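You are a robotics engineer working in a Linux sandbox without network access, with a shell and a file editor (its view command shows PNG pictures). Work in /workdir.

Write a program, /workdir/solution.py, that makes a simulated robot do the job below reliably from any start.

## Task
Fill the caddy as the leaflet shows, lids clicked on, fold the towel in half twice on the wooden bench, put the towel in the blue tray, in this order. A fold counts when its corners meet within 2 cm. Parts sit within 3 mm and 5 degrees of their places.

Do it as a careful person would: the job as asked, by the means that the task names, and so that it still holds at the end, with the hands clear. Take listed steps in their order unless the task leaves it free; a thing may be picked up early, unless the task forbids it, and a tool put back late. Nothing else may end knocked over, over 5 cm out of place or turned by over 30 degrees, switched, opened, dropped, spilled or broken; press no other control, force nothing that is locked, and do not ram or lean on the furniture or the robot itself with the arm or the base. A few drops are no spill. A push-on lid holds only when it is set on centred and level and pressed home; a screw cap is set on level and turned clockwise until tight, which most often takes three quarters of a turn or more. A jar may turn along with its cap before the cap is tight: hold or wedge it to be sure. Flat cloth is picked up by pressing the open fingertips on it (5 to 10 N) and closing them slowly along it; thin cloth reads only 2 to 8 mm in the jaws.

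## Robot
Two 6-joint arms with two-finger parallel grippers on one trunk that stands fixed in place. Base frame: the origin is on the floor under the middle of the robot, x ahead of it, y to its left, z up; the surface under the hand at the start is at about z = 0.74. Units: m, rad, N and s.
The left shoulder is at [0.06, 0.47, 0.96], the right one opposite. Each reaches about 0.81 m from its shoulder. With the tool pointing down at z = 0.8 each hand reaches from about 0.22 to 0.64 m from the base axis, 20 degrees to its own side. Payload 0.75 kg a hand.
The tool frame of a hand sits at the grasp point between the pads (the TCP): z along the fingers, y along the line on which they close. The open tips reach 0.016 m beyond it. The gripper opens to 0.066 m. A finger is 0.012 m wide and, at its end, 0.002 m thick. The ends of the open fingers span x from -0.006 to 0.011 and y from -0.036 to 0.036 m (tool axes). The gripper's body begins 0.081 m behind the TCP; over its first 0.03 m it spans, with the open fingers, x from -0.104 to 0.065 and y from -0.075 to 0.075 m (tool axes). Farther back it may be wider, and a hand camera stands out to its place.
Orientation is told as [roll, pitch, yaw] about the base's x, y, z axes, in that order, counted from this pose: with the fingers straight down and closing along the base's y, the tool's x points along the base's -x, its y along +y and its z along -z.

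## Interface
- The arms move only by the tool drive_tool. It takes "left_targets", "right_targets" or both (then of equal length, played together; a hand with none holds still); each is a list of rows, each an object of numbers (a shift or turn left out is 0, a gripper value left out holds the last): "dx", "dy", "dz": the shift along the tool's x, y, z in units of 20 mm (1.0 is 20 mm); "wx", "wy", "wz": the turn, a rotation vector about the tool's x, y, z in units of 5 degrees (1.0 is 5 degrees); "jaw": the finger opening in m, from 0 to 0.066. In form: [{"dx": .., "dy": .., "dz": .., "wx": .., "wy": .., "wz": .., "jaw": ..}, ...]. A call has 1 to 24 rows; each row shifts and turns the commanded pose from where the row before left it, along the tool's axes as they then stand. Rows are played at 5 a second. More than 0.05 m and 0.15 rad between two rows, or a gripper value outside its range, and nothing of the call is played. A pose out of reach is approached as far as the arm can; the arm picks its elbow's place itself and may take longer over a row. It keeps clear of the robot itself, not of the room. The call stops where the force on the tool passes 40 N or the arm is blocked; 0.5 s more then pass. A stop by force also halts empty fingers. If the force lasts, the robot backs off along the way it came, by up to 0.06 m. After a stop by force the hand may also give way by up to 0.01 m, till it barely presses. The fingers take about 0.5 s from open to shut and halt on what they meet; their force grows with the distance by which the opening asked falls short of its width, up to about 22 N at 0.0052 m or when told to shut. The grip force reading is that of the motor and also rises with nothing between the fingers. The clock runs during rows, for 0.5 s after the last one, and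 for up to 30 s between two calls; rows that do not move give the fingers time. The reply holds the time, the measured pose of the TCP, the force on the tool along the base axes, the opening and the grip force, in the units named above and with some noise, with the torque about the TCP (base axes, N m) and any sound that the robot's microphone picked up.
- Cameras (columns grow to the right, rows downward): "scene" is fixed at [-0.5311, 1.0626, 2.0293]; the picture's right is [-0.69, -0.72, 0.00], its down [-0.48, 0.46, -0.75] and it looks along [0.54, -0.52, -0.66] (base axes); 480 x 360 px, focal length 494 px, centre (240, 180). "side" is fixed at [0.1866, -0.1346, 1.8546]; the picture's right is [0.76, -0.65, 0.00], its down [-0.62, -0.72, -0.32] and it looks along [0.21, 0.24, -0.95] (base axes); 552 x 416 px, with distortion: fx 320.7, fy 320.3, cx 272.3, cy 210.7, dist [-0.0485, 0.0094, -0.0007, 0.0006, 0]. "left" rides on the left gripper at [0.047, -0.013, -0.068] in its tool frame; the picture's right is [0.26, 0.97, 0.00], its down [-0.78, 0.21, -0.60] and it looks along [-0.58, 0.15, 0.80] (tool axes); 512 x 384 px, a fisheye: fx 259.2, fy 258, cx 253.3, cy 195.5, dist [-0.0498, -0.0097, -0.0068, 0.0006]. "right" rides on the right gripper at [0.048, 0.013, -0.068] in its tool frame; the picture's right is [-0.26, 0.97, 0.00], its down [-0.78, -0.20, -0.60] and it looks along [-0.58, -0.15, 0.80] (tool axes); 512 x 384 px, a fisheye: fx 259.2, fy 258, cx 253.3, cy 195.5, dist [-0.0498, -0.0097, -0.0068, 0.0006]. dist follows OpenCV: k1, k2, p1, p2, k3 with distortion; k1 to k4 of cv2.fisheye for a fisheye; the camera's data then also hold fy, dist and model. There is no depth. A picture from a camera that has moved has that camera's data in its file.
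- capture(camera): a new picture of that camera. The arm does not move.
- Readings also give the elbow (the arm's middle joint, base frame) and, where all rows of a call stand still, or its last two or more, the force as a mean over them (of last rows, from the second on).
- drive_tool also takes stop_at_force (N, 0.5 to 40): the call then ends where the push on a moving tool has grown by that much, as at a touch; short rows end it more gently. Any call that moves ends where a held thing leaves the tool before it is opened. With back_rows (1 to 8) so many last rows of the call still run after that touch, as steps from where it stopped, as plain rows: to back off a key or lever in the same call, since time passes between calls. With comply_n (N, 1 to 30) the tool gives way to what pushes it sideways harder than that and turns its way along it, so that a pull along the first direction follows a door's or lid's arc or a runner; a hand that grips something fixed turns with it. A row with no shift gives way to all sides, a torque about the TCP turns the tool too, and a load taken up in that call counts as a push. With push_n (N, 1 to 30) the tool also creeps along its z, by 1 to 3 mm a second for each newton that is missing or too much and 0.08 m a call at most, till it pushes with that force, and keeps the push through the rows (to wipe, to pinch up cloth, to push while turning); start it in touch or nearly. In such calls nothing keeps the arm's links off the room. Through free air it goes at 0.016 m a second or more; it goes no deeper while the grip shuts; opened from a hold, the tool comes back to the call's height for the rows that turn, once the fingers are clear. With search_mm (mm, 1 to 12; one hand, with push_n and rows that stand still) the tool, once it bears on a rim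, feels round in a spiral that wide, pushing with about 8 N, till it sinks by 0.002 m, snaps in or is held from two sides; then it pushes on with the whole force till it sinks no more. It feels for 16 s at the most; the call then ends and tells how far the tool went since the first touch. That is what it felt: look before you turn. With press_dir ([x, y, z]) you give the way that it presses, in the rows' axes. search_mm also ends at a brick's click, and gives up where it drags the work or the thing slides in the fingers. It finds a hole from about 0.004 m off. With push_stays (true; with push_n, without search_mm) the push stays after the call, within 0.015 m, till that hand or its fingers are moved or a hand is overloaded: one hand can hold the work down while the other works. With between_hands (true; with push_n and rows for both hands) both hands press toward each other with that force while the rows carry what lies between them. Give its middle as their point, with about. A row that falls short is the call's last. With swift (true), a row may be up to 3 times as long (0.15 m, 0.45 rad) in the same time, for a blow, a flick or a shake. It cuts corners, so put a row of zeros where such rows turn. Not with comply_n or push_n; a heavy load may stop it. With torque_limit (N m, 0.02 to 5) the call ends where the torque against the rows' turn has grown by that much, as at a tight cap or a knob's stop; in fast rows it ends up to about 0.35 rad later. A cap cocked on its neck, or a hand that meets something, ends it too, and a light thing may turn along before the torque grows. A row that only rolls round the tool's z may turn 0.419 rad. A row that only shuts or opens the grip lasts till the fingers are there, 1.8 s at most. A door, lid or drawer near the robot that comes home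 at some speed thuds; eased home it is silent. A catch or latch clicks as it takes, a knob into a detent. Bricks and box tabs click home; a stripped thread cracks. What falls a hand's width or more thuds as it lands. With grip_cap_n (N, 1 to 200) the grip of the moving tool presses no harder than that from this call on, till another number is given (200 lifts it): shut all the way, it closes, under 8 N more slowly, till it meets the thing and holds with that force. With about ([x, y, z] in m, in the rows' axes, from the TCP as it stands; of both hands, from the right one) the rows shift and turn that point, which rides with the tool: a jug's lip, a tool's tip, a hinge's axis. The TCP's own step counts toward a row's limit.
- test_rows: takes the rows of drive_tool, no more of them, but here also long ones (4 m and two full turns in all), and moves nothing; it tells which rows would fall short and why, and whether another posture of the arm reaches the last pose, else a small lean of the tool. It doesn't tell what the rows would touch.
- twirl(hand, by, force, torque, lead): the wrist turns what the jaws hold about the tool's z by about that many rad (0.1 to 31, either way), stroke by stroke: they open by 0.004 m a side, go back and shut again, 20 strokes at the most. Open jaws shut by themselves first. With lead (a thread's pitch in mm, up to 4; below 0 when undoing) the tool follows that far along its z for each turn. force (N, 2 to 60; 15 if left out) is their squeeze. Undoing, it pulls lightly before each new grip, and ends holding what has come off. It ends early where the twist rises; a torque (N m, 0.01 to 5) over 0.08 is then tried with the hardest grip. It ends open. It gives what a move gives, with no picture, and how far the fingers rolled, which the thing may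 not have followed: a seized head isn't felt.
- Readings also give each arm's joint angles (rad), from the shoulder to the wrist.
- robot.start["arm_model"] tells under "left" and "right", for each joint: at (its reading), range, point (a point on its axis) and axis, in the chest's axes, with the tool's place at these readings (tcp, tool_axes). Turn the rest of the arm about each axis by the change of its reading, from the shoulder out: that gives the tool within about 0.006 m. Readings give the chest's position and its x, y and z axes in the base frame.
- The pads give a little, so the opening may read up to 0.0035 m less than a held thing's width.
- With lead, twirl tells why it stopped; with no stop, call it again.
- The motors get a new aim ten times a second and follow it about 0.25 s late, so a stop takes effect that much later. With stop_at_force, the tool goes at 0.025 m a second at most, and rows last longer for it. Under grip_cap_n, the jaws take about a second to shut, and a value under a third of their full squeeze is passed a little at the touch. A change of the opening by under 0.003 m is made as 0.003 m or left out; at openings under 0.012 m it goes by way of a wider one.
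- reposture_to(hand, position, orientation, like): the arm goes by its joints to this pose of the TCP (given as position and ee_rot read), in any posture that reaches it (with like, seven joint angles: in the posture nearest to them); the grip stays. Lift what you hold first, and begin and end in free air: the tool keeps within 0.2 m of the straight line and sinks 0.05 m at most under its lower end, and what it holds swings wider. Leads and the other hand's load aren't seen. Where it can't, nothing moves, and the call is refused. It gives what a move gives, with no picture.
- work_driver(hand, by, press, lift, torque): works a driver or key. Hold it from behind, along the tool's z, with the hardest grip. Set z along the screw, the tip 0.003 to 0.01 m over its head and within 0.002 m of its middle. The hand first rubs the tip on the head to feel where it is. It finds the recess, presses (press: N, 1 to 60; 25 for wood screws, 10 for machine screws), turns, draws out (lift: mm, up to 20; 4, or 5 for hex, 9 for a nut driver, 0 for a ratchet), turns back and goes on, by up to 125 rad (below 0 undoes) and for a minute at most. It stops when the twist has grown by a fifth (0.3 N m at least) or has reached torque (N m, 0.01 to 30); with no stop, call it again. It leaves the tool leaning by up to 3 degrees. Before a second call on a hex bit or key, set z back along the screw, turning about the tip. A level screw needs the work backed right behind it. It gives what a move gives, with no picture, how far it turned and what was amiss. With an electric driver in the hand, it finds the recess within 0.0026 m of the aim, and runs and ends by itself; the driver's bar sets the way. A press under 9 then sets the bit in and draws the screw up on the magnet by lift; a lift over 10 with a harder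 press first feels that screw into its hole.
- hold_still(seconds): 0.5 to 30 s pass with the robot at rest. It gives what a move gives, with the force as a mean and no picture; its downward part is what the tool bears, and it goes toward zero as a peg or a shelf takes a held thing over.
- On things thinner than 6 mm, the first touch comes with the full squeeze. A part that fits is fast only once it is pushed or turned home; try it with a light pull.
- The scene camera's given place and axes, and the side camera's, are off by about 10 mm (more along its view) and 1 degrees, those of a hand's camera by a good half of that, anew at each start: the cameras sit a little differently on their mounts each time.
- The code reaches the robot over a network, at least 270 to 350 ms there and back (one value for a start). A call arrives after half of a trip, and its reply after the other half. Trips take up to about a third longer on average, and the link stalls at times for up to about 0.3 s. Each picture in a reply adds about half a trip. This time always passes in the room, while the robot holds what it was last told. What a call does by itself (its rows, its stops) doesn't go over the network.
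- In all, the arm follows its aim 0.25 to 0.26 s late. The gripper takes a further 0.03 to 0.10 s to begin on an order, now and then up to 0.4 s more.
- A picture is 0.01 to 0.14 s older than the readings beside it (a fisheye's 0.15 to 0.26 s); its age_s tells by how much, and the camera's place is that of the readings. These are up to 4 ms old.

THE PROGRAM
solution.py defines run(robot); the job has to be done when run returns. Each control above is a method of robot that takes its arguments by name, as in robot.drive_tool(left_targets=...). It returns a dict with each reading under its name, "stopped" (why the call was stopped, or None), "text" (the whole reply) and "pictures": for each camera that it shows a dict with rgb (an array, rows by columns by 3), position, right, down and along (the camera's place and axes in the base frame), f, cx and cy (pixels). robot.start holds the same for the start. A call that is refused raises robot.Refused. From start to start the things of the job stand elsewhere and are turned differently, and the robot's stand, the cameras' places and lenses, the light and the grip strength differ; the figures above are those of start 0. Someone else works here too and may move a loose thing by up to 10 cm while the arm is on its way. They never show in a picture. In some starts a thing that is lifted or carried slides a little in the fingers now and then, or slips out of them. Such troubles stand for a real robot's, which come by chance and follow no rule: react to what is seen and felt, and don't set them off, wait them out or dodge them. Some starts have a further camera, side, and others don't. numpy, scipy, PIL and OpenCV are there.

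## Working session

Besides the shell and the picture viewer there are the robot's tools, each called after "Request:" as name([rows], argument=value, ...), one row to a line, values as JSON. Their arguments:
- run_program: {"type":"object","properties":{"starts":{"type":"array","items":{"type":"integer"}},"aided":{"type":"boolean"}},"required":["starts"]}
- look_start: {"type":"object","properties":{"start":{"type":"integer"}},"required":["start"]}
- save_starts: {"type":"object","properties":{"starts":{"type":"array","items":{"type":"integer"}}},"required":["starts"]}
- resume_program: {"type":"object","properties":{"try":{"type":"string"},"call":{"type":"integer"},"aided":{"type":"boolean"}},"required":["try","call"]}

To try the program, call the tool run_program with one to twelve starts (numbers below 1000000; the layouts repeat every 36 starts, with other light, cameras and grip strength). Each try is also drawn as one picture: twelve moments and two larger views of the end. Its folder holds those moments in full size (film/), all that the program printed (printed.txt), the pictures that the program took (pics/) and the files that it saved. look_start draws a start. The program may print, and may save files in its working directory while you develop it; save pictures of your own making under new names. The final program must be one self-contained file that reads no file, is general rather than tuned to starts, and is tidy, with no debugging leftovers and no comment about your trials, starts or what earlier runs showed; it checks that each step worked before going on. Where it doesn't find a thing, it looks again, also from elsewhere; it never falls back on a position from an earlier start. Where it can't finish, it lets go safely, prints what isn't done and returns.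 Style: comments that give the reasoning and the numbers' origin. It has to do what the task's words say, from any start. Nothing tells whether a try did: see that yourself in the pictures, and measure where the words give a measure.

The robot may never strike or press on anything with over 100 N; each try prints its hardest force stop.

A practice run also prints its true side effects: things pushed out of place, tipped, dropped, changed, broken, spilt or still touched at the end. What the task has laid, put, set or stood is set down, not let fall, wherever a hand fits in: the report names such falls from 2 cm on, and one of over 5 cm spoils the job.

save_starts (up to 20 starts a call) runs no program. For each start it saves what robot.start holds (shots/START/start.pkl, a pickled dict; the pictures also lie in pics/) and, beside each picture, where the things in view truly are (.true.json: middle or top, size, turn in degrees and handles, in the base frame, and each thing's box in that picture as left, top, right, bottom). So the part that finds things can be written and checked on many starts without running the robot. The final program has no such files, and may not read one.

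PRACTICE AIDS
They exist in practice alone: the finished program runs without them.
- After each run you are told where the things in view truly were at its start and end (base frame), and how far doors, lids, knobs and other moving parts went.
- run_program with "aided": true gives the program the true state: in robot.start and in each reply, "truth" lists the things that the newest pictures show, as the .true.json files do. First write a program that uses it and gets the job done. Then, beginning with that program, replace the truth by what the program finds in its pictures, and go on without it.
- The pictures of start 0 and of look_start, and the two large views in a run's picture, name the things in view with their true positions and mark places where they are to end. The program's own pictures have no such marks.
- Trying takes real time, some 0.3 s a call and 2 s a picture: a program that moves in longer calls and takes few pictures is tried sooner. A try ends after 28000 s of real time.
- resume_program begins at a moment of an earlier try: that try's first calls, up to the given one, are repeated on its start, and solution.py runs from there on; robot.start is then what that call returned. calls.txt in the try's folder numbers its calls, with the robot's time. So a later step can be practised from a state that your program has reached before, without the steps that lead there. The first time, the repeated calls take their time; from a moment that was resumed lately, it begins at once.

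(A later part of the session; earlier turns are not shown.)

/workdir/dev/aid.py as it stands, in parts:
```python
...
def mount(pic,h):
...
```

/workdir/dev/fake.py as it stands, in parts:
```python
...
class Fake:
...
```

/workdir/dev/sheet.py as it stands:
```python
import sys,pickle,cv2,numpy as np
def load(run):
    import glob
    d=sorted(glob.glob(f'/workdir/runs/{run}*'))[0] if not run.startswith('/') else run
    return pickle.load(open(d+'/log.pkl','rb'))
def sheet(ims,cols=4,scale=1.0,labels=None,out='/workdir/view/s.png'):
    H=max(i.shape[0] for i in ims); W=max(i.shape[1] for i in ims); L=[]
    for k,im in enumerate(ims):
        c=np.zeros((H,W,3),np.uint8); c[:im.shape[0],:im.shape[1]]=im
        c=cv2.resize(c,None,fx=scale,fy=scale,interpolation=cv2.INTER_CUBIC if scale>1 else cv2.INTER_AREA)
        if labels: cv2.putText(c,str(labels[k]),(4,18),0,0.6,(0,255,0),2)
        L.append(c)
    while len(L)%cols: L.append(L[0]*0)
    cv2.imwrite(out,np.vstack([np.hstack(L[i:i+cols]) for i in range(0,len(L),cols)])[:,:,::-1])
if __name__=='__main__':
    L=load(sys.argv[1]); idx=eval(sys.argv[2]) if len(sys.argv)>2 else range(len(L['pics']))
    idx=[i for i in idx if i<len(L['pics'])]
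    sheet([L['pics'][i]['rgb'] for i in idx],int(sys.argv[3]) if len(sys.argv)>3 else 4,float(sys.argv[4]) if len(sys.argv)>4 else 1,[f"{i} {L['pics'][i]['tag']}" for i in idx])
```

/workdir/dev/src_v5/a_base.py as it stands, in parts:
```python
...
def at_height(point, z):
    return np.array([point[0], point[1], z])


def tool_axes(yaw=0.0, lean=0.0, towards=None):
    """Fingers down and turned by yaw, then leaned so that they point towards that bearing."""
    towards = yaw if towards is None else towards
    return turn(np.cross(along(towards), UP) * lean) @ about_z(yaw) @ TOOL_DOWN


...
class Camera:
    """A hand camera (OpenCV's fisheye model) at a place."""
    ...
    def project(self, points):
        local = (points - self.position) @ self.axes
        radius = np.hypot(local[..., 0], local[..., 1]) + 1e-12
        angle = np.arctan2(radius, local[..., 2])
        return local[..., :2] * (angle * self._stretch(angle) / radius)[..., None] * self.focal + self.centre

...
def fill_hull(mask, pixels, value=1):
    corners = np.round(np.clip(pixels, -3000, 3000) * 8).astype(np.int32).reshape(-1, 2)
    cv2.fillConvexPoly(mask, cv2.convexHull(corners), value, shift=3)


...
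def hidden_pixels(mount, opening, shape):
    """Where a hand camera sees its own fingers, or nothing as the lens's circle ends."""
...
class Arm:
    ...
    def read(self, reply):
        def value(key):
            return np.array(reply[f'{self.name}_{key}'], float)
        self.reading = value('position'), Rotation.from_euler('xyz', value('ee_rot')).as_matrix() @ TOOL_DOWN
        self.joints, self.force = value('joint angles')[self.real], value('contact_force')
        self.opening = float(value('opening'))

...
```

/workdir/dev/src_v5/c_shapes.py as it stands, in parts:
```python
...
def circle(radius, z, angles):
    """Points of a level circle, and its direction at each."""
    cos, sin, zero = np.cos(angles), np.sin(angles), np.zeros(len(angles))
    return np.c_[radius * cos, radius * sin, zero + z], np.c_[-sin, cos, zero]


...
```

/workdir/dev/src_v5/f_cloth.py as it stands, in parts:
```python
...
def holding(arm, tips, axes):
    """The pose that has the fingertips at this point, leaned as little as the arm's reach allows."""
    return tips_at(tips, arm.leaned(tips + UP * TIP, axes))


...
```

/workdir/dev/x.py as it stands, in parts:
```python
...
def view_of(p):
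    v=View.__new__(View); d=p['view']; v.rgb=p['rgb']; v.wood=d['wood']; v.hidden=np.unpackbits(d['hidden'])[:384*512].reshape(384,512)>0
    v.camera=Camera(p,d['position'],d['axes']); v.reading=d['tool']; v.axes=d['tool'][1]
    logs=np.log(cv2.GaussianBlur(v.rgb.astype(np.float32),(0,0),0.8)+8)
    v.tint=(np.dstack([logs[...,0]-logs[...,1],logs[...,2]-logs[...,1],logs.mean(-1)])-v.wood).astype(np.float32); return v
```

```bash
cd /workdir; cat src/e_clothsee.py; cat > dev/lv.py <<'E'
import sys,numpy as np,cv2
exec(open('/workdir/dev/x.py').read())
from sheet import load,sheet
ims=[];lab=[]
for run in sys.argv[1:]:
    L=load(run); P=[p for p in L['pics'] if p['cam']=='left' and p['tag'] in('p4','p5')][:2]
    for p in P:
        v=view_of(p); im=p['rgb'].copy(); t=[t for t in p['truth'] if t['name']=='towel']
        if t:
            for c,col in zip(t[0]['own_corners'],[(255,0,0),(0,255,0),(0,0,255),(0,255,255)]):
                u=v.camera.project(np.array([c]))[0]; cv2.circle(im,tuple(int(x) for x in u[:2]),2,col,-1)
        ims.append(im); lab.append(run[-3:]+' '+p['tag'])
sheet(ims,2,1.4,lab)
E
grep -n "def " src/a_base.py | head -60; cd dev; python lv.py 075_start225 075_start229 075_start234
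```

```text
# ---------------------------------------------------------------- seeing the towel and the tray

TOWEL = np.array([0.32, 0.46])      # spread out, along x and y
TRAY = np.array([0.286, 0.216])     # outside of its rim
TRAY_RIM, TRAY_FLOOR = 0.77, 0.745


class Patch:
    """A level rectangle: its middle, the bearing of its first side, and its size."""

    def __init__(self, middle, bearing, size):
        self.middle, self.bearing, self.size = middle, bearing, np.array(size)
        self.ways = np.array([along(bearing), along(bearing + 90 * DEG)])

    def grid(self, step):
        first, second = (np.arange(-round(side / step / 2), round(side / step / 2) + 1) * step for side in self.size)
        return self.middle + first[:, None, None] * self.ways[0] + second[:, None] * self.ways[1]

    def holds(self, points, margin):
        return (np.abs((points - self.middle) @ self.ways.T) < self.size / 2 + margin).all(-1)


def tray_evidence(view):
    """1 where the view shows the tray's blue, -1 elsewhere. Overexposed, it still has 0.7 and the towel 0.5 at most."""
    red, blue, _ = np.moveaxis(view.tint, -1, 0)
    return np.where((blue - red > 0.68) & (blue > 0.48), 1.0, -1.0)


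def cloth_evidence(view):
    """1 where the view shows cloth, whose white and red are both bluer than wood; -1 on wood or the tray."""
    red, blue, light = np.moveaxis(view.tint, -1, 0)
    telling = (light > -1.1) | ((light > -2.0) & (blue < -0.25))    # wood in deep shadow is all the yellower
    evidence = np.where(telling, np.clip((blue - 0.17) / 0.1, -1, 1), 0)
    return np.where(tray_evidence(view) > 0, -1, evidence)


def tray_or_cloth_evidence(view):
    return np.maximum(tray_evidence(view), cloth_evidence(view))


def find_patch(views, evidence, guess, slack, swing):
    """The rectangle near the guess that is best filled with the evidence and best framed by its lack."""
    step, frame = 0.003, 5
    images = [evidence(view) for view in views]
    inner = tuple(np.round(guess.size[::-1] / step).astype(int) // 2 * 2 + 1)
    outer = tuple(side + 2 * frame for side in inner)
    best = None
    for bearing in guess.bearing + np.arange(-swing, swing + 1e-6, 1.5 * DEG):
        points = Patch(guess.middle, bearing, guess.size + 2 * (slack + frame * step)).grid(step)
        votes = np.clip(sum(view.at(points, image) for view, image in zip(views, images)), -1, 1)
        inside, whole = (cv2.boxFilter(votes, -1, box, normalize=False, borderType=cv2.BORDER_CONSTANT)
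                         for box in (inner, outer))
        filled = inside / np.prod(inner)
        score = filled - 0.5 * (whole - inside) / (np.prod(outer) - np.prod(inner))
        cell = np.unravel_index(np.argmax(score), score.shape)
        if best is None or score[cell] > best[0]:
            best = score[cell], filled[cell], Patch(points[cell], bearing, guess.size)
    return best[2] if best[1] > 0.45 else None


def cloth_end(view, point, way, expected, slack=0.035):
    """How far the cloth reaches from the point along that way; None unless its edge shows against the ground."""
    reach = np.arange(expected - slack, expected + slack, 0.001)
    points = point + reach[:, None, None] * way + np.linspace(-0.012, 0.012, 9)[:, None] * np.cross(UP, way)
    profile = view.at(points, cloth_evidence(view)).mean(1)
    drop = np.convolve(profile, np.repeat([-1, 1], 8) / 16, 'valid')     # over 8 mm on either side
    if drop.max() < 0.6:
        return None
    return reach[np.argmax(drop) + 8] - 0.0005


def halfway(view, point, way, length):
    """The point moved along that way to halfway between the cloth's two edges; None if neither shows."""
    ahead, behind = (cloth_end(view, point, sign * way, length / 2) for sign in (1, -1))
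    shifts = [sign * (end - length / 2) for sign, end in ((1, ahead), (-1, behind)) if end is not None]
    return point + way * np.mean(shifts) if shifts else None


def same_spot(far_view, point, near_view):
    """Where the near view shows the bit of cloth that the far view shows at this point, by its checks.

    The checks repeat every 40 mm, so the search stays within 16 mm.
    """
    span, size = 16, 0.11
    pattern = []
    for view, side in ((far_view, size), (near_view, size + span / 500)):
        points = Patch(point, 0.0, (side, side)).grid(0.001)
        cloth = view.at(points, cloth_evidence(view)) > 0.5
        if cloth.mean() < 0.15:
            return None
        red = np.minimum(view.at(points, view.tint[..., 0]), 0.35)
        pattern.append(np.where(cloth, red - red[cloth].mean(), 0).astype(np.float32))
    match = cv2.matchTemplate(pattern[1], pattern[0], cv2.TM_CCORR_NORMED)
    cell = np.array(np.unravel_index(np.argmax(match), match.shape))
    same_spot.debug = match.max(), cell - span  #D
    if match.max() < 0.25 or np.abs(cell - span).max() == span:
        return None
    return point + np.r_[cell - span, 0] / 1000


def cloth_corner(view, guess, bearing, slack, covered=None):
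    """The cloth's corner near the guess that points between this bearing and its left; None if none shows.

    Cloth within the patch covered doesn't count, as it may belong to a layer below.
    """
    inner, outer = 22, 10   # mm of cloth within the corner and of wood round it
    points = Patch(at_height(guess, BENCH_Z + 0.002), bearing, [2 * (slack + inner / 1000)] * 2).grid(0.001)
    votes = view.at(points, cloth_evidence(view))
    if covered is not None:
        votes = np.where(covered.holds(points, 0.004), np.minimum(votes, 0), votes)
    beyond = np.mgrid[-inner:inner + 1, -inner:inner + 1].max(0)
    inside, ring = beyond <= 0, (beyond > 0) & (beyond <= outer)
    kernel = (inside / inside.sum() - ring / ring.sum()) / 2
    score = cv2.matchTemplate(votes.astype(np.float32), kernel.astype(np.float32), cv2.TM_CCORR)
    row, column = np.unravel_index(np.argmax(score), score.shape)
    cloth_corner.q = score.max()  #D
    return points[row + inner, column + inner] if score.max() > 0.6 else None     # a straight edge scores 0.55


def lies_in(view, tray):
    """Whether the view shows a folded towel's worth of cloth in the tray, and next to none round it."""
    points = Patch(tray.middle, tray.bearing, tray.size + 0.08).grid(0.002)
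    cloth = view.at(points, cloth_evidence(view)) > 0.5
    inside = tray.holds(points, 0.012)      # what stands up against a wall shows beyond it
    print('in tray',cloth[inside].sum()*0.002**2/(TOWEL.prod()/4),cloth[~inside].sum()/cloth[inside].sum())  #D
    return cloth[inside].sum() * 0.002 ** 2 > 0.6 * TOWEL.prod() / 4 and cloth[~inside].sum() < 0.1 * cloth[inside].sum()
25:def turn(vector):
29:def turns(vectors):
33:def turn_of(matrix):
37:def about_z(angle):
41:def along(angle):
45:def angle_of(vector):
49:def wrap(angle, period=2 * math.pi):
53:def unit(vector):
57:def either(found, expected):
61:def at_height(point, z):
65:def tool_axes(yaw=0.0, lean=0.0, towards=None):
71:def between(first, last, count, jaw):
81:    def __init__(self, lens, position, axes):
86:    def moved(self, shift=0.0, twist=(0.0, 0.0, 0.0)):
89:    def _stretch(self, angle):
93:    def project(self, points):
99:    def rays(self, pixels):
106:    def on_plane(self, pixels, z=BENCH_Z):
111:def sample(image, pixels, border=cv2.BORDER_REPLICATE):
120:def fill_hull(mask, pixels, value=1):
125:def grow(mask, pixels):
133:def finger_edges():
145:def find_mount(picture, side):
152:    def outline(x):
180:def finger_sections(opening):
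186:def hidden_pixels(mount, opening, shape):
208:def camera_place(picture):
213:def step_between(first, second):
218:def as_row(shift, twist):
225:    def __init__(self, robot, name):
247:    def read(self, reply):
248:        def value(key):
254:    def read_camera(self, picture):
259:    def forward(self, joints):
270:    def inverse(self, position, axes, joints):
281:    def wrist_axes(self, joints):
284:    def skew(self, joints):
290:    def position(self):
294:    def axes(self):
297:    def solve(self, position, axes, joints):
303:    def spare_reach(self, position, axes):
313:    def leaned(self, position, axes, way=None):
322:    def row(self, position, axes, jaw, push=0.0):
339:    def meets_body(self, joints):
348:    def learn_droop(self):
357:    def halt(self):
362:    def path(self, *poses, step=0.035, jaw=None, rest=1):
376:def wood_colour(colours):
392:    def __init__(self, arm, picture):
410:    def place(self, axes):
415:    def hide(self, points):
422:    def clear(self):
427:    def smooth(self):
431:    def contrast(self):
439:    def paints(self):
454:    def is_wood(self):
458:    def at(self, points, image):
469:    def __init__(self, robot):
474:    def call(self, control, **arguments):
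481:    def play(self, paths, free=True, **options):
```

View /workdir/view/s.png

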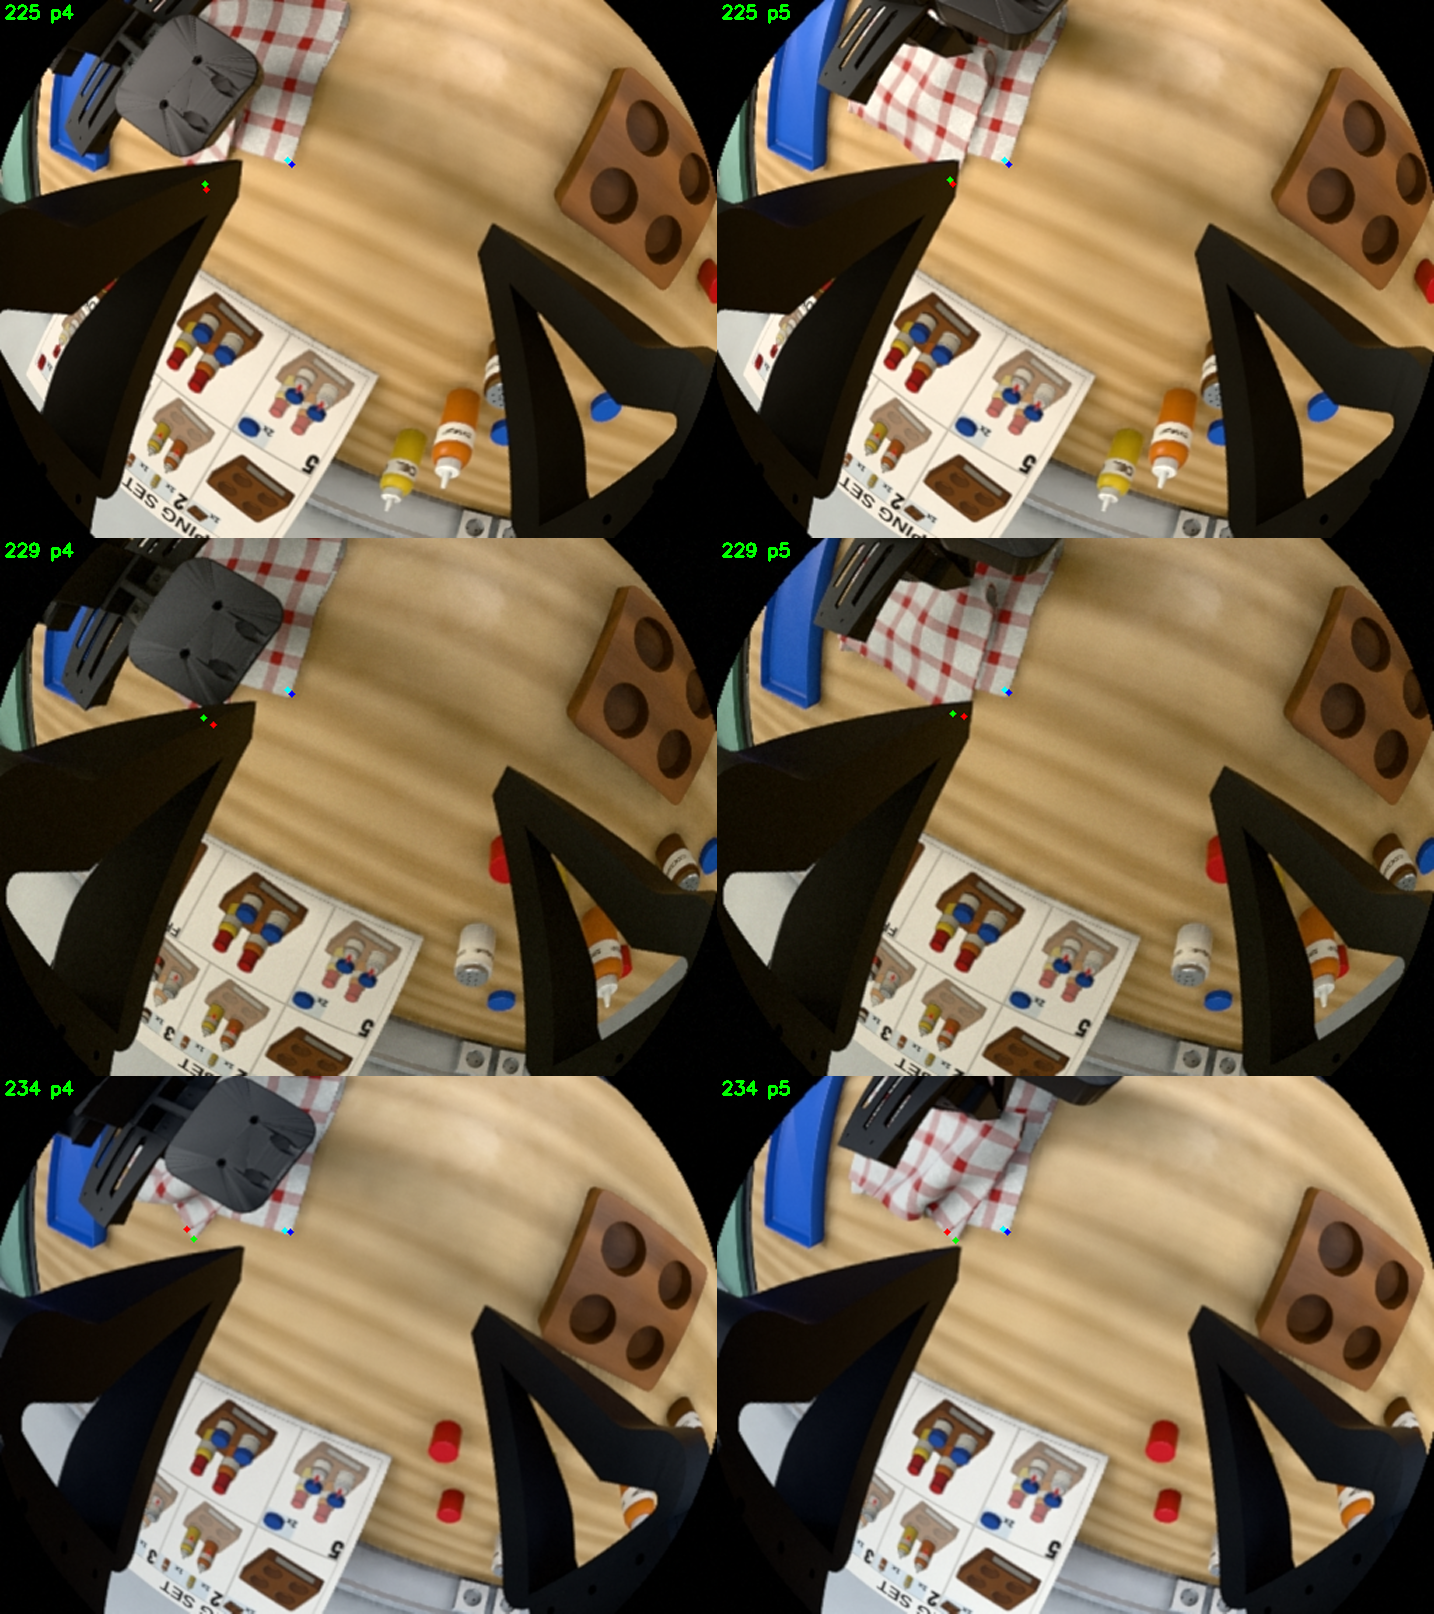

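```bash
cd /workdir; for d in runs/06[4-6]_* runs/07[3-5]_*; do n=$(grep -c "seen False" $d/out.txt); m=$(grep -c "^seen (" $d/out.txt); [ $n -gt 0 -o $m -gt 2 ] && echo $d $n $m $(grep -E "^seen (F|\()" $d/out.txt | sed -E 's/array//g; s/seen //; s/ +/ /g; s/\.//g' | tr '\n' '|'); done; sed -n 130,206p src/a_base.py; sed -n 386,515p src/a_base.py
```

```text
runs/064_start163 1 1 False [0 0]|(([ 2, -2]), ([ 6, -13])) [-6 8]|
runs/064_start164 1 1 False [0 0]|(([-3, -0]), ([ 2, -17])) [-1 15]|
runs/064_start170 1 1 False [0 0]|(([ 3, -2]), ([ 5, -8])) [-4 4]|
runs/064_start171 1 1 False [0 0]|(([ 0, -5]), ([-1, -1])) [1 1]|
runs/064_start172 1 1 False [0 0]|(([-1, -0]), ([1, 2])) [-1 -2]|
runs/065_start176 1 1 False [0 0]|(([ 9, -3]), ([-1, -7])) [1 7]|
runs/065_start179 1 1 False [0 0]|(([ 0, -1]), ([ 3, -13])) [-3 10]|
runs/065_start180 1 1 False [0 0]|(([-5, 1]), ([ 5, -16])) [-4 12]|
runs/065_start182 1 1 False [0 0]|(([-3, 0]), ([ 6, -14])) [-5 9]|
runs/065_start184 1 1 False [0 0]|(([-1, -1]), ([ 5, -16])) [-4 12]|
runs/065_start186 1 1 False [0 0]|(([-0, -0]), ([-6, 12])) [ 6 -7]|
runs/066_start187 1 1 False [0 0]|(([ 0, -7]), ([-6, 2])) [5 1]|
runs/066_start189 3 1 False [0 0]|False [0 0]|False [0 0]|(([-9, 10]), ([ 2, -17])) [-1 15]|
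runs/066_start190 1 1 False [0 0]|(([-1, -1]), ([-0, -8])) [0 7]|
runs/066_start193 1 1 False [0 0]|(([ 3, -3]), ([ 11, -17])) [-10 9]|
runs/073_start199 1 1 False [0 0]|(([3, 0]), ([11, -7])) [-10 -0]|
runs/073_start200 1 1 False [0 0]|(([-2, 2]), ([ 9, -29])) [-8 21]|
runs/073_start202 1 1 False [0 0]|(([ 9, -5]), ([ 13, -33])) [-11 23]|
runs/073_start203 1 1 False [0 0]|(([1, 3]), ([ -2, -23])) [ 2 22]|
runs/073_start205 1 1 False [0 0]|(([ 8, -0]), ([ 6, -16])) [-5 11]|
runs/073_start206 1 1 False [0 0]|(([3, 2]), ([ 4, -5])) [-4 2]|
runs/073_start209 1 1 False [0 0]|(([-5, 3]), ([ 2, -14])) [-2 12]|
runs/073_start210 1 1 False [0 0]|(([ 8, -3]), ([-1, 0])) [1 0]|
runs/074_start215 1 1 False [0 0]|(([-3, 4]), ([ 5, -10])) [-4 6]|
runs/074_start219 1 1 False [0 0]|(([ 3, 14]), ([-3, 2])) [ 2 -1]|
runs/075_start225 5 1 False [0 0]|False [0 0]|False [0 0]|False [0 0]|False [0 0]|(([ 3, 22]), ([ 0, -20])) [-0 18]|
runs/075_start226 1 1 False [0 0]|(([1, 1]), ([ 1, -1])) [-1 1]|
runs/075_start227 0 4 (([-15, -42]), ([ -5, -24])) [0 8]|(([-4, -4]), ([-2, 20])) [2 0]|(([-7, -1]), ([-1, 21])) [ 0 -7]|(([-3, -7]), ([-0, 7])) [ 0 -14]|
runs/075_start228 1 1 False [0 0]|(([ 6, -2]), ([-1, 0])) [1 0]|
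runs/075_start229 6 0 False [0 0]|False [0 0]|False [0 0]|False [0 0]|False [0 0]|False [0 0]|
runs/075_start230 1 1 False [0 0]|(([-1, 5]), ([ 4, -22])) [-4 17]|
runs/075_start233 1 1 False [0 0]|(([6, 8]), ([ 3, -6])) [-3 3]|

# ---------------------------------------------------------------- the gripper as its own camera sees it

def finger_edges():
    """Points and directions along the outline of the open fingers' ends, and each one's side."""
    corners = np.array([[[8.61, 1, 16], [14.67, 14.03, -14]],       # mm, tool axes, from the pad's face;
                        [[8.61, 0, 16], [-1.31, 0, 16]],            # measured in the hand cameras' pictures
                        [[-1.31, 0, 16], [-11.78, 2.75, -14]]]) / 1000 + [0, OPEN / 2, 0]
    steps = np.linspace(0.15, 0.85, 9)[:, None]
    points = np.vstack([a + (b - a) * steps for a, b in corners])
    ways = np.repeat(unit(corners[:, 1] - corners[:, 0]) * [[-1], [1], [1]], len(steps), 0)
    mirror = [1, -1, 1]
    return np.vstack([points * mirror, points]), np.vstack([ways * mirror, ways]), np.repeat([-1, 1], len(points))


def find_mount(picture, side):
    """The camera's true place on the gripper (tool axes), from the black fingers' outline."""
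    axes = np.array([[0.256 * side, 0.967, 0], [-0.776, 0.205 * side, -0.596], [-0.576, 0.153 * side, 0.803]]).T
    told = Camera(picture, np.array([0.0475, -0.0126 * side, -0.0685]), Rotation.from_matrix(axes).as_matrix())
    light = cv2.GaussianBlur(picture['rgb'].astype(np.float32), (0, 0), 0.7).max(-1)
    points, ways, sides = finger_edges()

    def outline(x):
        camera = told.moved(x[:3], x[3:])
        pixels = camera.project(points)
        tangent = unit(camera.project(points + ways * 1e-3) - pixels)
        return pixels, tangent[:, ::-1] * [-1, 1] * sides[:, None]

    # Mounts are off by 5 mm or so, which is many pixels at this range: search a grid first.
    grid = np.mgrid[-20:21:2, -20:21:2, -24:25:3].reshape(3, -1).T / 1000
    normals = outline(np.zeros(6))[1][::2]
    pixels = told.project(points[::2] - grid[:, None])
    soft = np.log(cv2.GaussianBlur(light, (0, 0), 1.5) + 15)
    contrast = sample(soft, pixels + 4 * normals) - sample(soft, pixels - 4 * normals)
    x = np.r_[grid[np.argmax(contrast.sum(1))], 0, 0, 0]
    for span in (8, 4, 2):
        pixels, normals = outline(x)
        steps = np.arange(-span - 1.5, span + 1.51, 0.25)
        profile = sample(light, pixels[:, None] + normals[:, None] * steps[:, None])
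        rise = (profile[:, 6:] - profile[:, :-6]) / (profile[:, :-6] + 60) ** 0.3
        found = pixels + normals * steps[3:-3][np.argmax(rise, 1), None]
        x = least_squares(lambda x: np.r_[((outline(x)[0] - found) * normals).sum(1), x[:3] * 43, x[3:] * 250],
                          x, loss='soft_l1', x_scale=1e-3).x
    return told.moved(x[:3], x[3:])


# Sections through a finger from its tip back: z, x from and to, y from and to (mm, from the pad's face).
FINGER = np.array([[16, -1.5, 8.7, 0, 1.5], [-14, -12, 14.8, 2, 14.2], [-42, -21, 25, 5, 29], [-70, -30, 27, 8, 40]])


def finger_sections(opening):
    """Corners of the sections of both fingers (finger, section, corner, xyz) in tool axes."""
    one = np.array([[[x, y + opening * 500, z] for x in (x0, x1) for y in (y0, y1)] for z, x0, x1, y0, y1 in FINGER])
    return np.array([one, one * [1, -1, 1]]) / 1000


def hidden_pixels(mount, opening, shape):
    """Where a hand camera sees its own fingers, or nothing as the lens's circle ends."""
    mask = np.zeros(shape, np.uint8)
    for finger in finger_sections(opening):
        for a, b in zip(finger, finger[1:]):
            for t in (0, 0.25, 0.5, 0.75):
                fill_hull(mask, mount.project(np.vstack([a + (b - a) * t, a + (b - a) * (t + 0.25)])))
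    rows, columns = np.indices(shape)
    return (mask > 0) | (np.hypot(columns - mount.centre[0], rows - mount.centre[1]) > 0.96 * mount.focal[0])


# ---------------------------------------------------------------- the arms

# Friction holds a joint until its command is this far ahead (measured by stepping to and fro).
PLAY = np.array([0.27, 0.40, 0.30, 0.08, 0.06, 0.22]) * DEG
SHOULDER_PLAY = 1.25 * DEG      # for each metre of reach, as the shoulder's friction grows with its load
STIFFNESS = np.array([250, 250, 227, 100, 70, 70])    # N m per rad, measured by pressing on the bench
LOWEST_ELBOW = np.array([0.302, 0.047])     # out and up from the shoulder at that joint's end (from the arm's model)
FOREARM = 0.30
SPARE_REACH = 0.018     # kept for droop and control

    """A hand camera's picture with the arm's state at that moment.

    Its tint holds log(R/G), log(B/G) and the mean log brightness, all relative to the bench's wood,
    so that they don't depend on the light or on the camera's colour cast.
    """

    def __init__(self, arm, picture):
        self.arm, self.joints, self.reading, self.opening = arm, arm.joints, arm.reading, arm.opening
        self.rgb = picture['rgb']
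        self.hidden = hidden_pixels(arm.mount, arm.opening, self.rgb.shape[:2])
        self.place(arm.axes)
        logs = np.log(cv2.GaussianBlur(self.rgb.astype(np.float32), (0, 0), 0.8) + 8)
        colours = np.dstack([logs[..., 0] - logs[..., 1], logs[..., 2] - logs[..., 1], logs.mean(-1)])
        if arm.wood is None:
            bench = self.camera.project(np.mgrid[0.3:0.8:0.005, -0.58:0.6:0.005, BENCH_Z:1].reshape(3, -1).T)
            shown = sample((~self.hidden).astype(np.float32), bench, cv2.BORDER_CONSTANT) > 0.99
            arm.wood = wood_colour(sample(colours, bench[shown]))
        self.wood = arm.wood
        for width in (1.3, 1.0, 0.7):
            near = colours[(np.abs(colours - self.wood) < np.array([0.09, 0.15, 0.45]) * width).all(-1) & ~self.hidden]
            if len(near) > 3000:
                self.wood = np.median(near, 0)
        self.tint = (colours - self.wood).astype(np.float32)

    def place(self, axes):
        self.axes = axes
        mount = self.arm.mount
        self.camera = Camera(mount.lens, self.reading[0] + axes @ mount.position, axes @ mount.axes)

    def hide(self, points):
        """Leaves out what lies behind the thing that these points span."""
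        mask = self.hidden.astype(np.uint8)
        fill_hull(mask, self.camera.project(points))
        self.hidden = mask > 0

    def clear(self):
        """1 where an edge can be measured: away from the fingers and the picture's rim."""
        return np.pad(~grow(self.hidden, 3)[3:-3, 3:-3], 3).astype(np.float32)

    def smooth(self):
        return cv2.GaussianBlur(self.rgb.astype(np.float32), (0, 0), 0.7)

    def contrast(self):
        """The colour gradient's products xx, xy and yy, scaled so that faint edges count nearly as much as hard ones."""
        soft = cv2.GaussianBlur(self.smooth, (0, 0), 1.0)
        down, right = np.gradient(soft, axis=(0, 1))
        tensor = np.dstack([(a * b).sum(-1) for a, b in ((right, right), (right, down), (down, down))])
        return tensor * self.clear[..., None] / (np.sqrt(tensor[..., :1] + tensor[..., 2:]) + 3) ** 1.3

    def paints(self):
        """For each paint, 1 where it shows and -1 where it doesn't. The limits hold 98 in 100 of its pixels."""
        red, blue, light = np.moveaxis(self.tint, -1, 0)
        warm = (red > 0.14) & (red < 0.55)
        rules = {'red': red > 0.55,
                 'blue': (red < -0.12) & (blue > 0.58),
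                 'yellow': (np.abs(red) < 0.14) & (blue < -0.65) & (light > -1.2),
                 'orange': warm & (blue < -0.8) & (light > blue - 0.05),
                 'brown': warm & (blue < -0.25) & (light < np.minimum(blue - 0.05, -0.8)),
                 'white': (red > -0.36) & (red < -0.03) & (blue > 0.12) & (blue < 0.55) & (light > -0.9),
                 'caddy': (red + 0.27 * blue > 0.07) & (red < 0.4) & (np.abs(blue) < 0.5) & (light < 0.05),
                 'hollow': light < cv2.GaussianBlur(light, (0, 0), 14) - 0.1,
                 'wood': self.is_wood()}
        return {paint: np.where(rule, 1.0, -1.0) for paint, rule in rules.items()}

    def is_wood(self):
        red, blue, light = np.moveaxis(self.tint, -1, 0)
        return (np.abs(red) < 0.085) & (np.abs(blue) < 0.17) & (np.abs(light) < 0.6) & ~self.hidden

    def at(self, points, image):
        """What this image of the view holds where these points show; 0 where they cannot be seen."""
        image = np.where(self.hidden if image.ndim == 2 else self.hidden[..., None], 0, image).astype(np.float32)
        return sample(image, self.camera.project(points), cv2.BORDER_CONSTANT)


# ---------------------------------------------------------------- the robot

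class Rig:
    """The robot's controls, in true poses."""

    def __init__(self, robot):
        self.robot = robot
        self.left, self.right = self.arms = [Arm(robot, name) for name in SIDE]
        self.text = ''

    def call(self, control, **arguments):
        reply = getattr(self.robot, control)(**arguments)
        for arm in self.arms:
            arm.read(reply)
        self.text += reply['text']
        return reply

    def play(self, paths, free=True, **options):
        """Plays the arms' paths together. False if the robot stopped short."""
        self.text = ''
        length = max(map(len, paths.values()))
        for first in range(0, length, 24):
            rows = {f'{arm.name}_targets': [arm.row(*path[min(i, len(path) - 1)])
                                            for i in range(first, min(first + 24, length))]
                    for arm, path in paths.items()}
            if self.call('drive_tool', **rows, **options)['stopped'] or 'out of reach' in self.text:
                for arm in paths:
                    arm.halt()
                return False
        if free:
            for arm in paths:
                arm.learn_droop()
        return True

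    def move(self, arm, *poses, step=0.035, jaw=None, rest=1, **options):
        return self.play({arm: arm.path(*poses, step=step, jaw=jaw, rest=rest)}, **options)

    def grip(self, arms, openings):
        """Works the fingers through these openings while the arms stay as they are. False if cut short."""
        self.text = ''
        rows = [{'jaw': float(jaw)} for jaw in openings]
        stopped = self.call('drive_tool', **{f'{arm.name}_targets': rows for arm in arms})['stopped']
        for arm in arms:
            arm.jaw = rows[-1]['jaw']
            if stopped:
                arm.halt()
        return not stopped

    def look(self, arm):
        picture = self.robot.capture(camera=arm.name)['pictures'][arm.name]
        arm.read_camera(picture)
        return View(arm, picture)
```

```bash
cd /workdir; sed -n 60,80p src/a_base.py; sed -n 222,375p src/a_base.py; cat dev/fake.py | head -30
```

```text
def at_height(point, z):
    return np.array([point[0], point[1], z])


def tool_axes(yaw=0.0, lean=0.0, towards=None):
    """Fingers down and turned by yaw, then leaned so that they point towards that bearing."""
    towards = yaw if towards is None else towards
    return turn(np.cross(along(towards), UP) * lean) @ about_z(yaw) @ TOOL_DOWN


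def between(first, last, count, jaw):
    """So many rows (position, axes, jaw) that lead evenly from one pose to the other."""
    twist = turn_of(last[1] @ first[1].T)
    return [(first[0] + (last[0] - first[0]) * t, turn(twist * t) @ first[1], jaw)
            for t in np.arange(1, count + 1) / count]


class Camera:
    """A hand camera (OpenCV's fisheye model) at a place."""

class Arm:
    """One arm: its kinematics, its last readings and what is known about their error."""

    def __init__(self, robot, name):
        start = robot.start
        self.robot, self.name, self.side = robot, name, SIDE[name]
        self.shoulder = np.array([0.06, 0.47 * self.side, 0.96])
        model = start['arm_model'][name]
        self.real = [i for i, axis in enumerate(model['axis']) if np.linalg.norm(axis) > 0.5]   # one is a dummy
        self.joint_axes, self.joint_points, self.zero, self.limits = (
            np.array(model[key], float)[self.real] for key in ('axis', 'point', 'at', 'range'))
        chest = np.array(start['chest position'])
        self.joint_points += chest
        self.tool = np.array(model['tcp']) + chest, Rotation.from_matrix(np.array(model['tool_axes']).T).as_matrix()
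        self.hand_length = np.linalg.norm(np.cross(self.tool[0] - self.joint_points[4], self.joint_axes[4]))
        self.mount = find_mount(start['pictures'][name], self.side)
        self.wrist_error = np.zeros(3)
        self.wood = None
        self.read(start)
        position, axes = camera_place(start['pictures'][name])
        self.from_camera = axes.T @ (self.reading[0] - position), axes.T @ self.reading[1]
        self.jaw, self.droop = OPEN, np.zeros(6)
        self.halt()
        self.command = self.reading[0], TOOL_DOWN    # the hands start out told to point straight down

    def read(self, reply):
        def value(key):
            return np.array(reply[f'{self.name}_{key}'], float)
        self.reading = value('position'), Rotation.from_euler('xyz', value('ee_rot')).as_matrix() @ TOOL_DOWN
        self.joints, self.force = value('joint angles')[self.real], value('contact_force')
        self.opening = float(value('opening'))

    def read_camera(self, picture):
        """A picture tells the newest pose; the arm creeps on for a moment after a move."""
        position, axes = camera_place(picture)
        self.reading = position + axes @ self.from_camera[0], axes @ self.from_camera[1]

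    def forward(self, joints):
        """The tool's position, axes and Jacobian at these joint angles."""
        axes, shift, spins, pivots = np.eye(3), np.zeros(3), [], []
        for axis, point, angle in zip(self.joint_axes, self.joint_points, joints - self.zero):
            spins.append(axes @ axis)
            pivots.append(axes @ point + shift)
            step = turn(axis * angle)
            shift, axes = shift + axes @ (point - step @ point), axes @ step
        position = axes @ self.tool[0] + shift
        return position, axes @ self.tool[1], np.vstack([np.cross(spins, position - pivots).T, np.array(spins).T])

    def inverse(self, position, axes, joints):
        """Joint angles near the given ones for this pose, and whether they reach it."""
        for _ in range(30):
            here, facing, jacobian = self.forward(joints)
            error = np.r_[position - here, turn_of(axes @ facing.T)]
            if np.abs(error).max() < 2e-5:
                return joints, True
            step = np.linalg.solve(jacobian.T @ jacobian + 1e-5 * np.eye(6), jacobian.T @ error)
            joints = joints + step / max(1.0, np.abs(step).max() / 0.4)
        return joints, False

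    def wrist_axes(self, joints):
        return self.forward(joints)[2][3:, 3:].T

    def skew(self, joints):
        """The turn from the read to the true tool axes. It acts like offsets of the three wrist joints."""
        first, second, third = map(turn, self.wrist_axes(joints) * self.wrist_error[:, None])
        return first @ second @ third

    @property
    def position(self):
        return self.reading[0]

    @property
    def axes(self):
        return self.skew(self.joints) @ self.reading[1]

    def solve(self, position, axes, joints):
        """The joint readings at which the tool truly has this pose, and whether the arm gets there."""
        for _ in range(2):
            joints, reached = self.inverse(position, self.skew(joints).T @ axes, joints)
        return joints, reached

    def spare_reach(self, position, axes):
        """How much farther out the wrist could go than it is in this true pose."""
        skew = about_z(angle_of(position - self.shoulder) - angle_of(self.position - self.shoulder))
        skew = skew @ self.skew(self.joints) @ skew.T
        wrist = position - skew.T @ axes[:, 2] * self.hand_length - self.shoulder
        wrist = np.array([math.hypot(*wrist[:2]), wrist[2]])
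        if angle_of(wrist) > angle_of(LOWEST_ELBOW):
            return np.linalg.norm(LOWEST_ELBOW) + FOREARM - np.linalg.norm(wrist)
        return FOREARM - np.linalg.norm(wrist - LOWEST_ELBOW) if wrist[0] > LOWEST_ELBOW[0] else FOREARM

    def leaned(self, position, axes, way=None):
        """These axes, with the fingers leaned along that way (or outward) just enough to reach the position."""
        way = unit((position - self.shoulder) * [1, 1, 0]) if way is None else way
        for lean in np.arange(0, 60 * DEG, DEG):
            leaning = turn(np.cross(way, UP) * lean) @ axes
            if self.spare_reach(position, leaning) >= SPARE_REACH:
                break
        return leaning

    def row(self, position, axes, jaw, push=0.0):
        """The drive_tool row to this true pose, pressing down with so many newtons.

        The command leads each joint by its friction, its droop and what it gives under the push.
        """
        joints, _ = self.solve(position, axes, self.aim)
        play = np.maximum(PLAY, np.eye(6)[1] * SHOULDER_PLAY * math.hypot(*(position - self.shoulder)[:2]))
        self.lead = np.clip(self.lead + 20 * (joints - self.aim), -play, play)
        jacobian = self.forward(joints)[2]
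        extra = jacobian @ (self.lead + self.droop - push * jacobian[2] / STIFFNESS)
        steps = step_between(self.command, (position + extra[:3], turn(extra[3:]) @ self.skew(joints).T @ axes))
        # A row may step 0.05 m and 0.15 rad; what is left over goes into the next one.
        shift, twist = (step / max(1.0, np.linalg.norm(step) / most) for step, most in zip(steps, (0.049, 0.147)))
        self.command = self.command[0] + self.command[1] @ shift, self.command[1] @ turn(twist)
        self.aim, self.goal, self.jaw = joints, (position, axes), jaw
        return {**as_row(shift, twist), 'jaw': float(jaw)}

    def meets_body(self, joints):
        """Whether the robot keeps the hand out of this posture, or out of a press from it, to spare its own body."""
        position, axes, _ = self.forward(joints)
        if position[0] > 0.30:
            return False
        poses = [self.command, (np.array([0.36, position[1], 0.95]), axes), (position - [0.009, 0, 0.01], axes)]
        rows = [as_row(*step_between(*pair)) for pair in zip(poses, poses[1:])]
        return "robot's body" in self.robot.test_rows(**{f'{self.name}_targets': rows})['text']

    def learn_droop(self):
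        """In free air, whatever the joints miss their aim by is droop, unless the robot has cut a command short."""
        joints, _ = self.inverse(*self.reading, self.joints)
        missed = self.droop + self.aim - joints
        self.droop, self.aim = np.clip(missed, -3 * DEG, 3 * DEG), joints
        if (missed != self.droop).any():
            extra = self.forward(joints)[2] @ (self.lead + self.droop)
            self.command = self.reading[0] + extra[:3], turn(extra[3:]) @ self.reading[1]

    def halt(self):
        """After a stop the robot takes the measured pose as its command."""
        self.command, self.goal, self.lead = self.reading, (self.position, self.axes), np.zeros(6)
        self.aim, _ = self.inverse(*self.reading, self.joints)

    def path(self, *poses, step=0.035, jaw=None, rest=1):
        """Rows (position, axes, jaw) straight on through these poses; axes of None stay as they are."""
        position, axes = self.goal
        rows = []
        for target, facing in poses:
            twist = np.zeros(3) if facing is None else turn_of(facing @ axes.T)
            count = max(1, math.ceil(np.linalg.norm(target - position) / step), math.ceil(np.linalg.norm(twist) / 0.11))
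            rows += between((position, axes), (target, turn(twist) @ axes), count, self.jaw if jaw is None else jaw)
            position, axes, _ = rows[-1]
        return rows + rows[-1:] * rest


# ---------------------------------------------------------------- pictures

# replays a logged try into the current code: python dev/fake.py RUN
import pickle,sys,os,numpy as np
class Fake:
    class Refused(Exception): pass
    def __init__(s,run):
        s.L=pickle.load(open(f'/workdir/runs/{run}/log.pkl','rb')); s.start=s.L['start']; s.n=0; s.pics={p['call']:p for p in s.L['pics']}
    def __getattr__(s,name):
        def f(**kw):
            if s.n>=len(s.L['log']): s.last=(name,kw); raise EOFError('end of log')
            c=s.L['log'][s.n]; s.n+=1
            assert c['name']==name,(s.n,c['name'],name)
            r=dict(c['reply'])
            if s.n in s.pics: r['pictures']={kw['camera']:s.pics[s.n]}
            return r
        return f
```

```bash
cd /workdir/dev; cat > wv.py <<'E'
import sys,numpy as np,cv2,itertools
exec(open('/workdir/dev/x.py').read())
from sheet import load,sheet
from fake import Fake
rig=Rig(Fake('075_start229')); left,right=rig.arms
def rpose(corner,ahead,across,height,yaw,lean):
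    tips=at_height(corner+np.r_[np.array([ahead,across])/1000-TO_CORNER,0],BENCH_Z+height/1000)
    return holding(right,tips,tool_axes(yaw*DEG,lean*DEG,(yaw-90)*DEG))
def box(x,y,z): return np.array(list(itertools.product(x,y,z)))/1000
BODY=[box((-104,0),(-32,32),(-81,-125)),box((-30,30),(-75,75),(-81,-111)),box((25,70),(-25,35),(-60,-111)),box((-40,40),(-40,40),(-111,-260)),box((-25,25),(-25,25),(-40,-81)),box((-8,12),(-12,12),(16,-40))]
def dense(b):
    lo,hi=b.min(0),b.max(0); return np.array(list(itertools.product(*[np.linspace(a,c,7) for a,c in zip(lo,hi)])))
D=np.vstack([dense(b) for b in BODY])
from scipy.spatial import cKDTree
def render(corner,off,yaw,lean,tow,stop,jaw=0.0):
    held=corner-[0.136,0.02,0]
    p,A=holding(left,held+off,tool_axes(yaw*DEG,lean*DEG,tow*DEG))
    cam=Camera(left.mount.lens,p+A@left.mount.position,A@left.mount.axes)
    im=np.full((384,512,3),(200,160,100),np.uint8)
    def poly(P,col):
        P=np.vstack([np.linspace(a,b,12) for a,b in zip(P,np.roll(P,-1,0))]); cv2.fillPoly(im,[cam.project(P).astype(np.int32)],col)
    poly(corner+np.array([[0,0,0],[-.16,0,0],[-.16,-.23,0],[0,-.23,0]]),(255,255,255))
    poly(corner+np.array([[.03,-.125,0],[.075,-.125,0],[.075,-.03,0],[.03,-.03,0]]),(255,120,120))
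    rp,RA=rpose(corner,*stop); m=np.zeros((384,512),np.uint8)
    for b in BODY: fill_hull(m,cam.project(rp+dense(b)@RA.T))
    im[m>0]=(70,70,90); im[hidden_pixels(left.mount,jaw,(384,512))]=0
    T=cKDTree(p+D@A.T); gap=min(T.query(q+D@R.T)[0].min() for q,R in (rpose(corner,*s) for s in SWING[4:]+[s[0] for s in SWING_STOPS]+[(0,0,28,90,25),(0,25,28,90,25),(-10,25,90,90,25)]))
    return im,f'{off} {yaw},{lean},{tow} gap{gap*1000:.0f} L{np.degrees(np.arccos(-A[2,2])):.0f}'
ims=[];lab=[]
for c in eval(sys.argv[1]):
    for corner,stop in (([.468,.044,.74],0),([.514,.04,.74],0),([.468,.09,.74],1)):
        im,l=render(np.array(corner),*c[:4],SWING_STOPS[stop][0],*c[4:]); ims.append(im); lab.append(l)
sheet(ims,3,0.9,lab)
E
python wv.py "[((0.075,0.14,0.195),0,20,-90,0.066),((0.12,0.14,0.195),0,20,-90),((0.14,0.14,0.195),-30,20,-90),((0.17,0.10,0.18),-70,20,-70)]"
```

```text
(no output)
```

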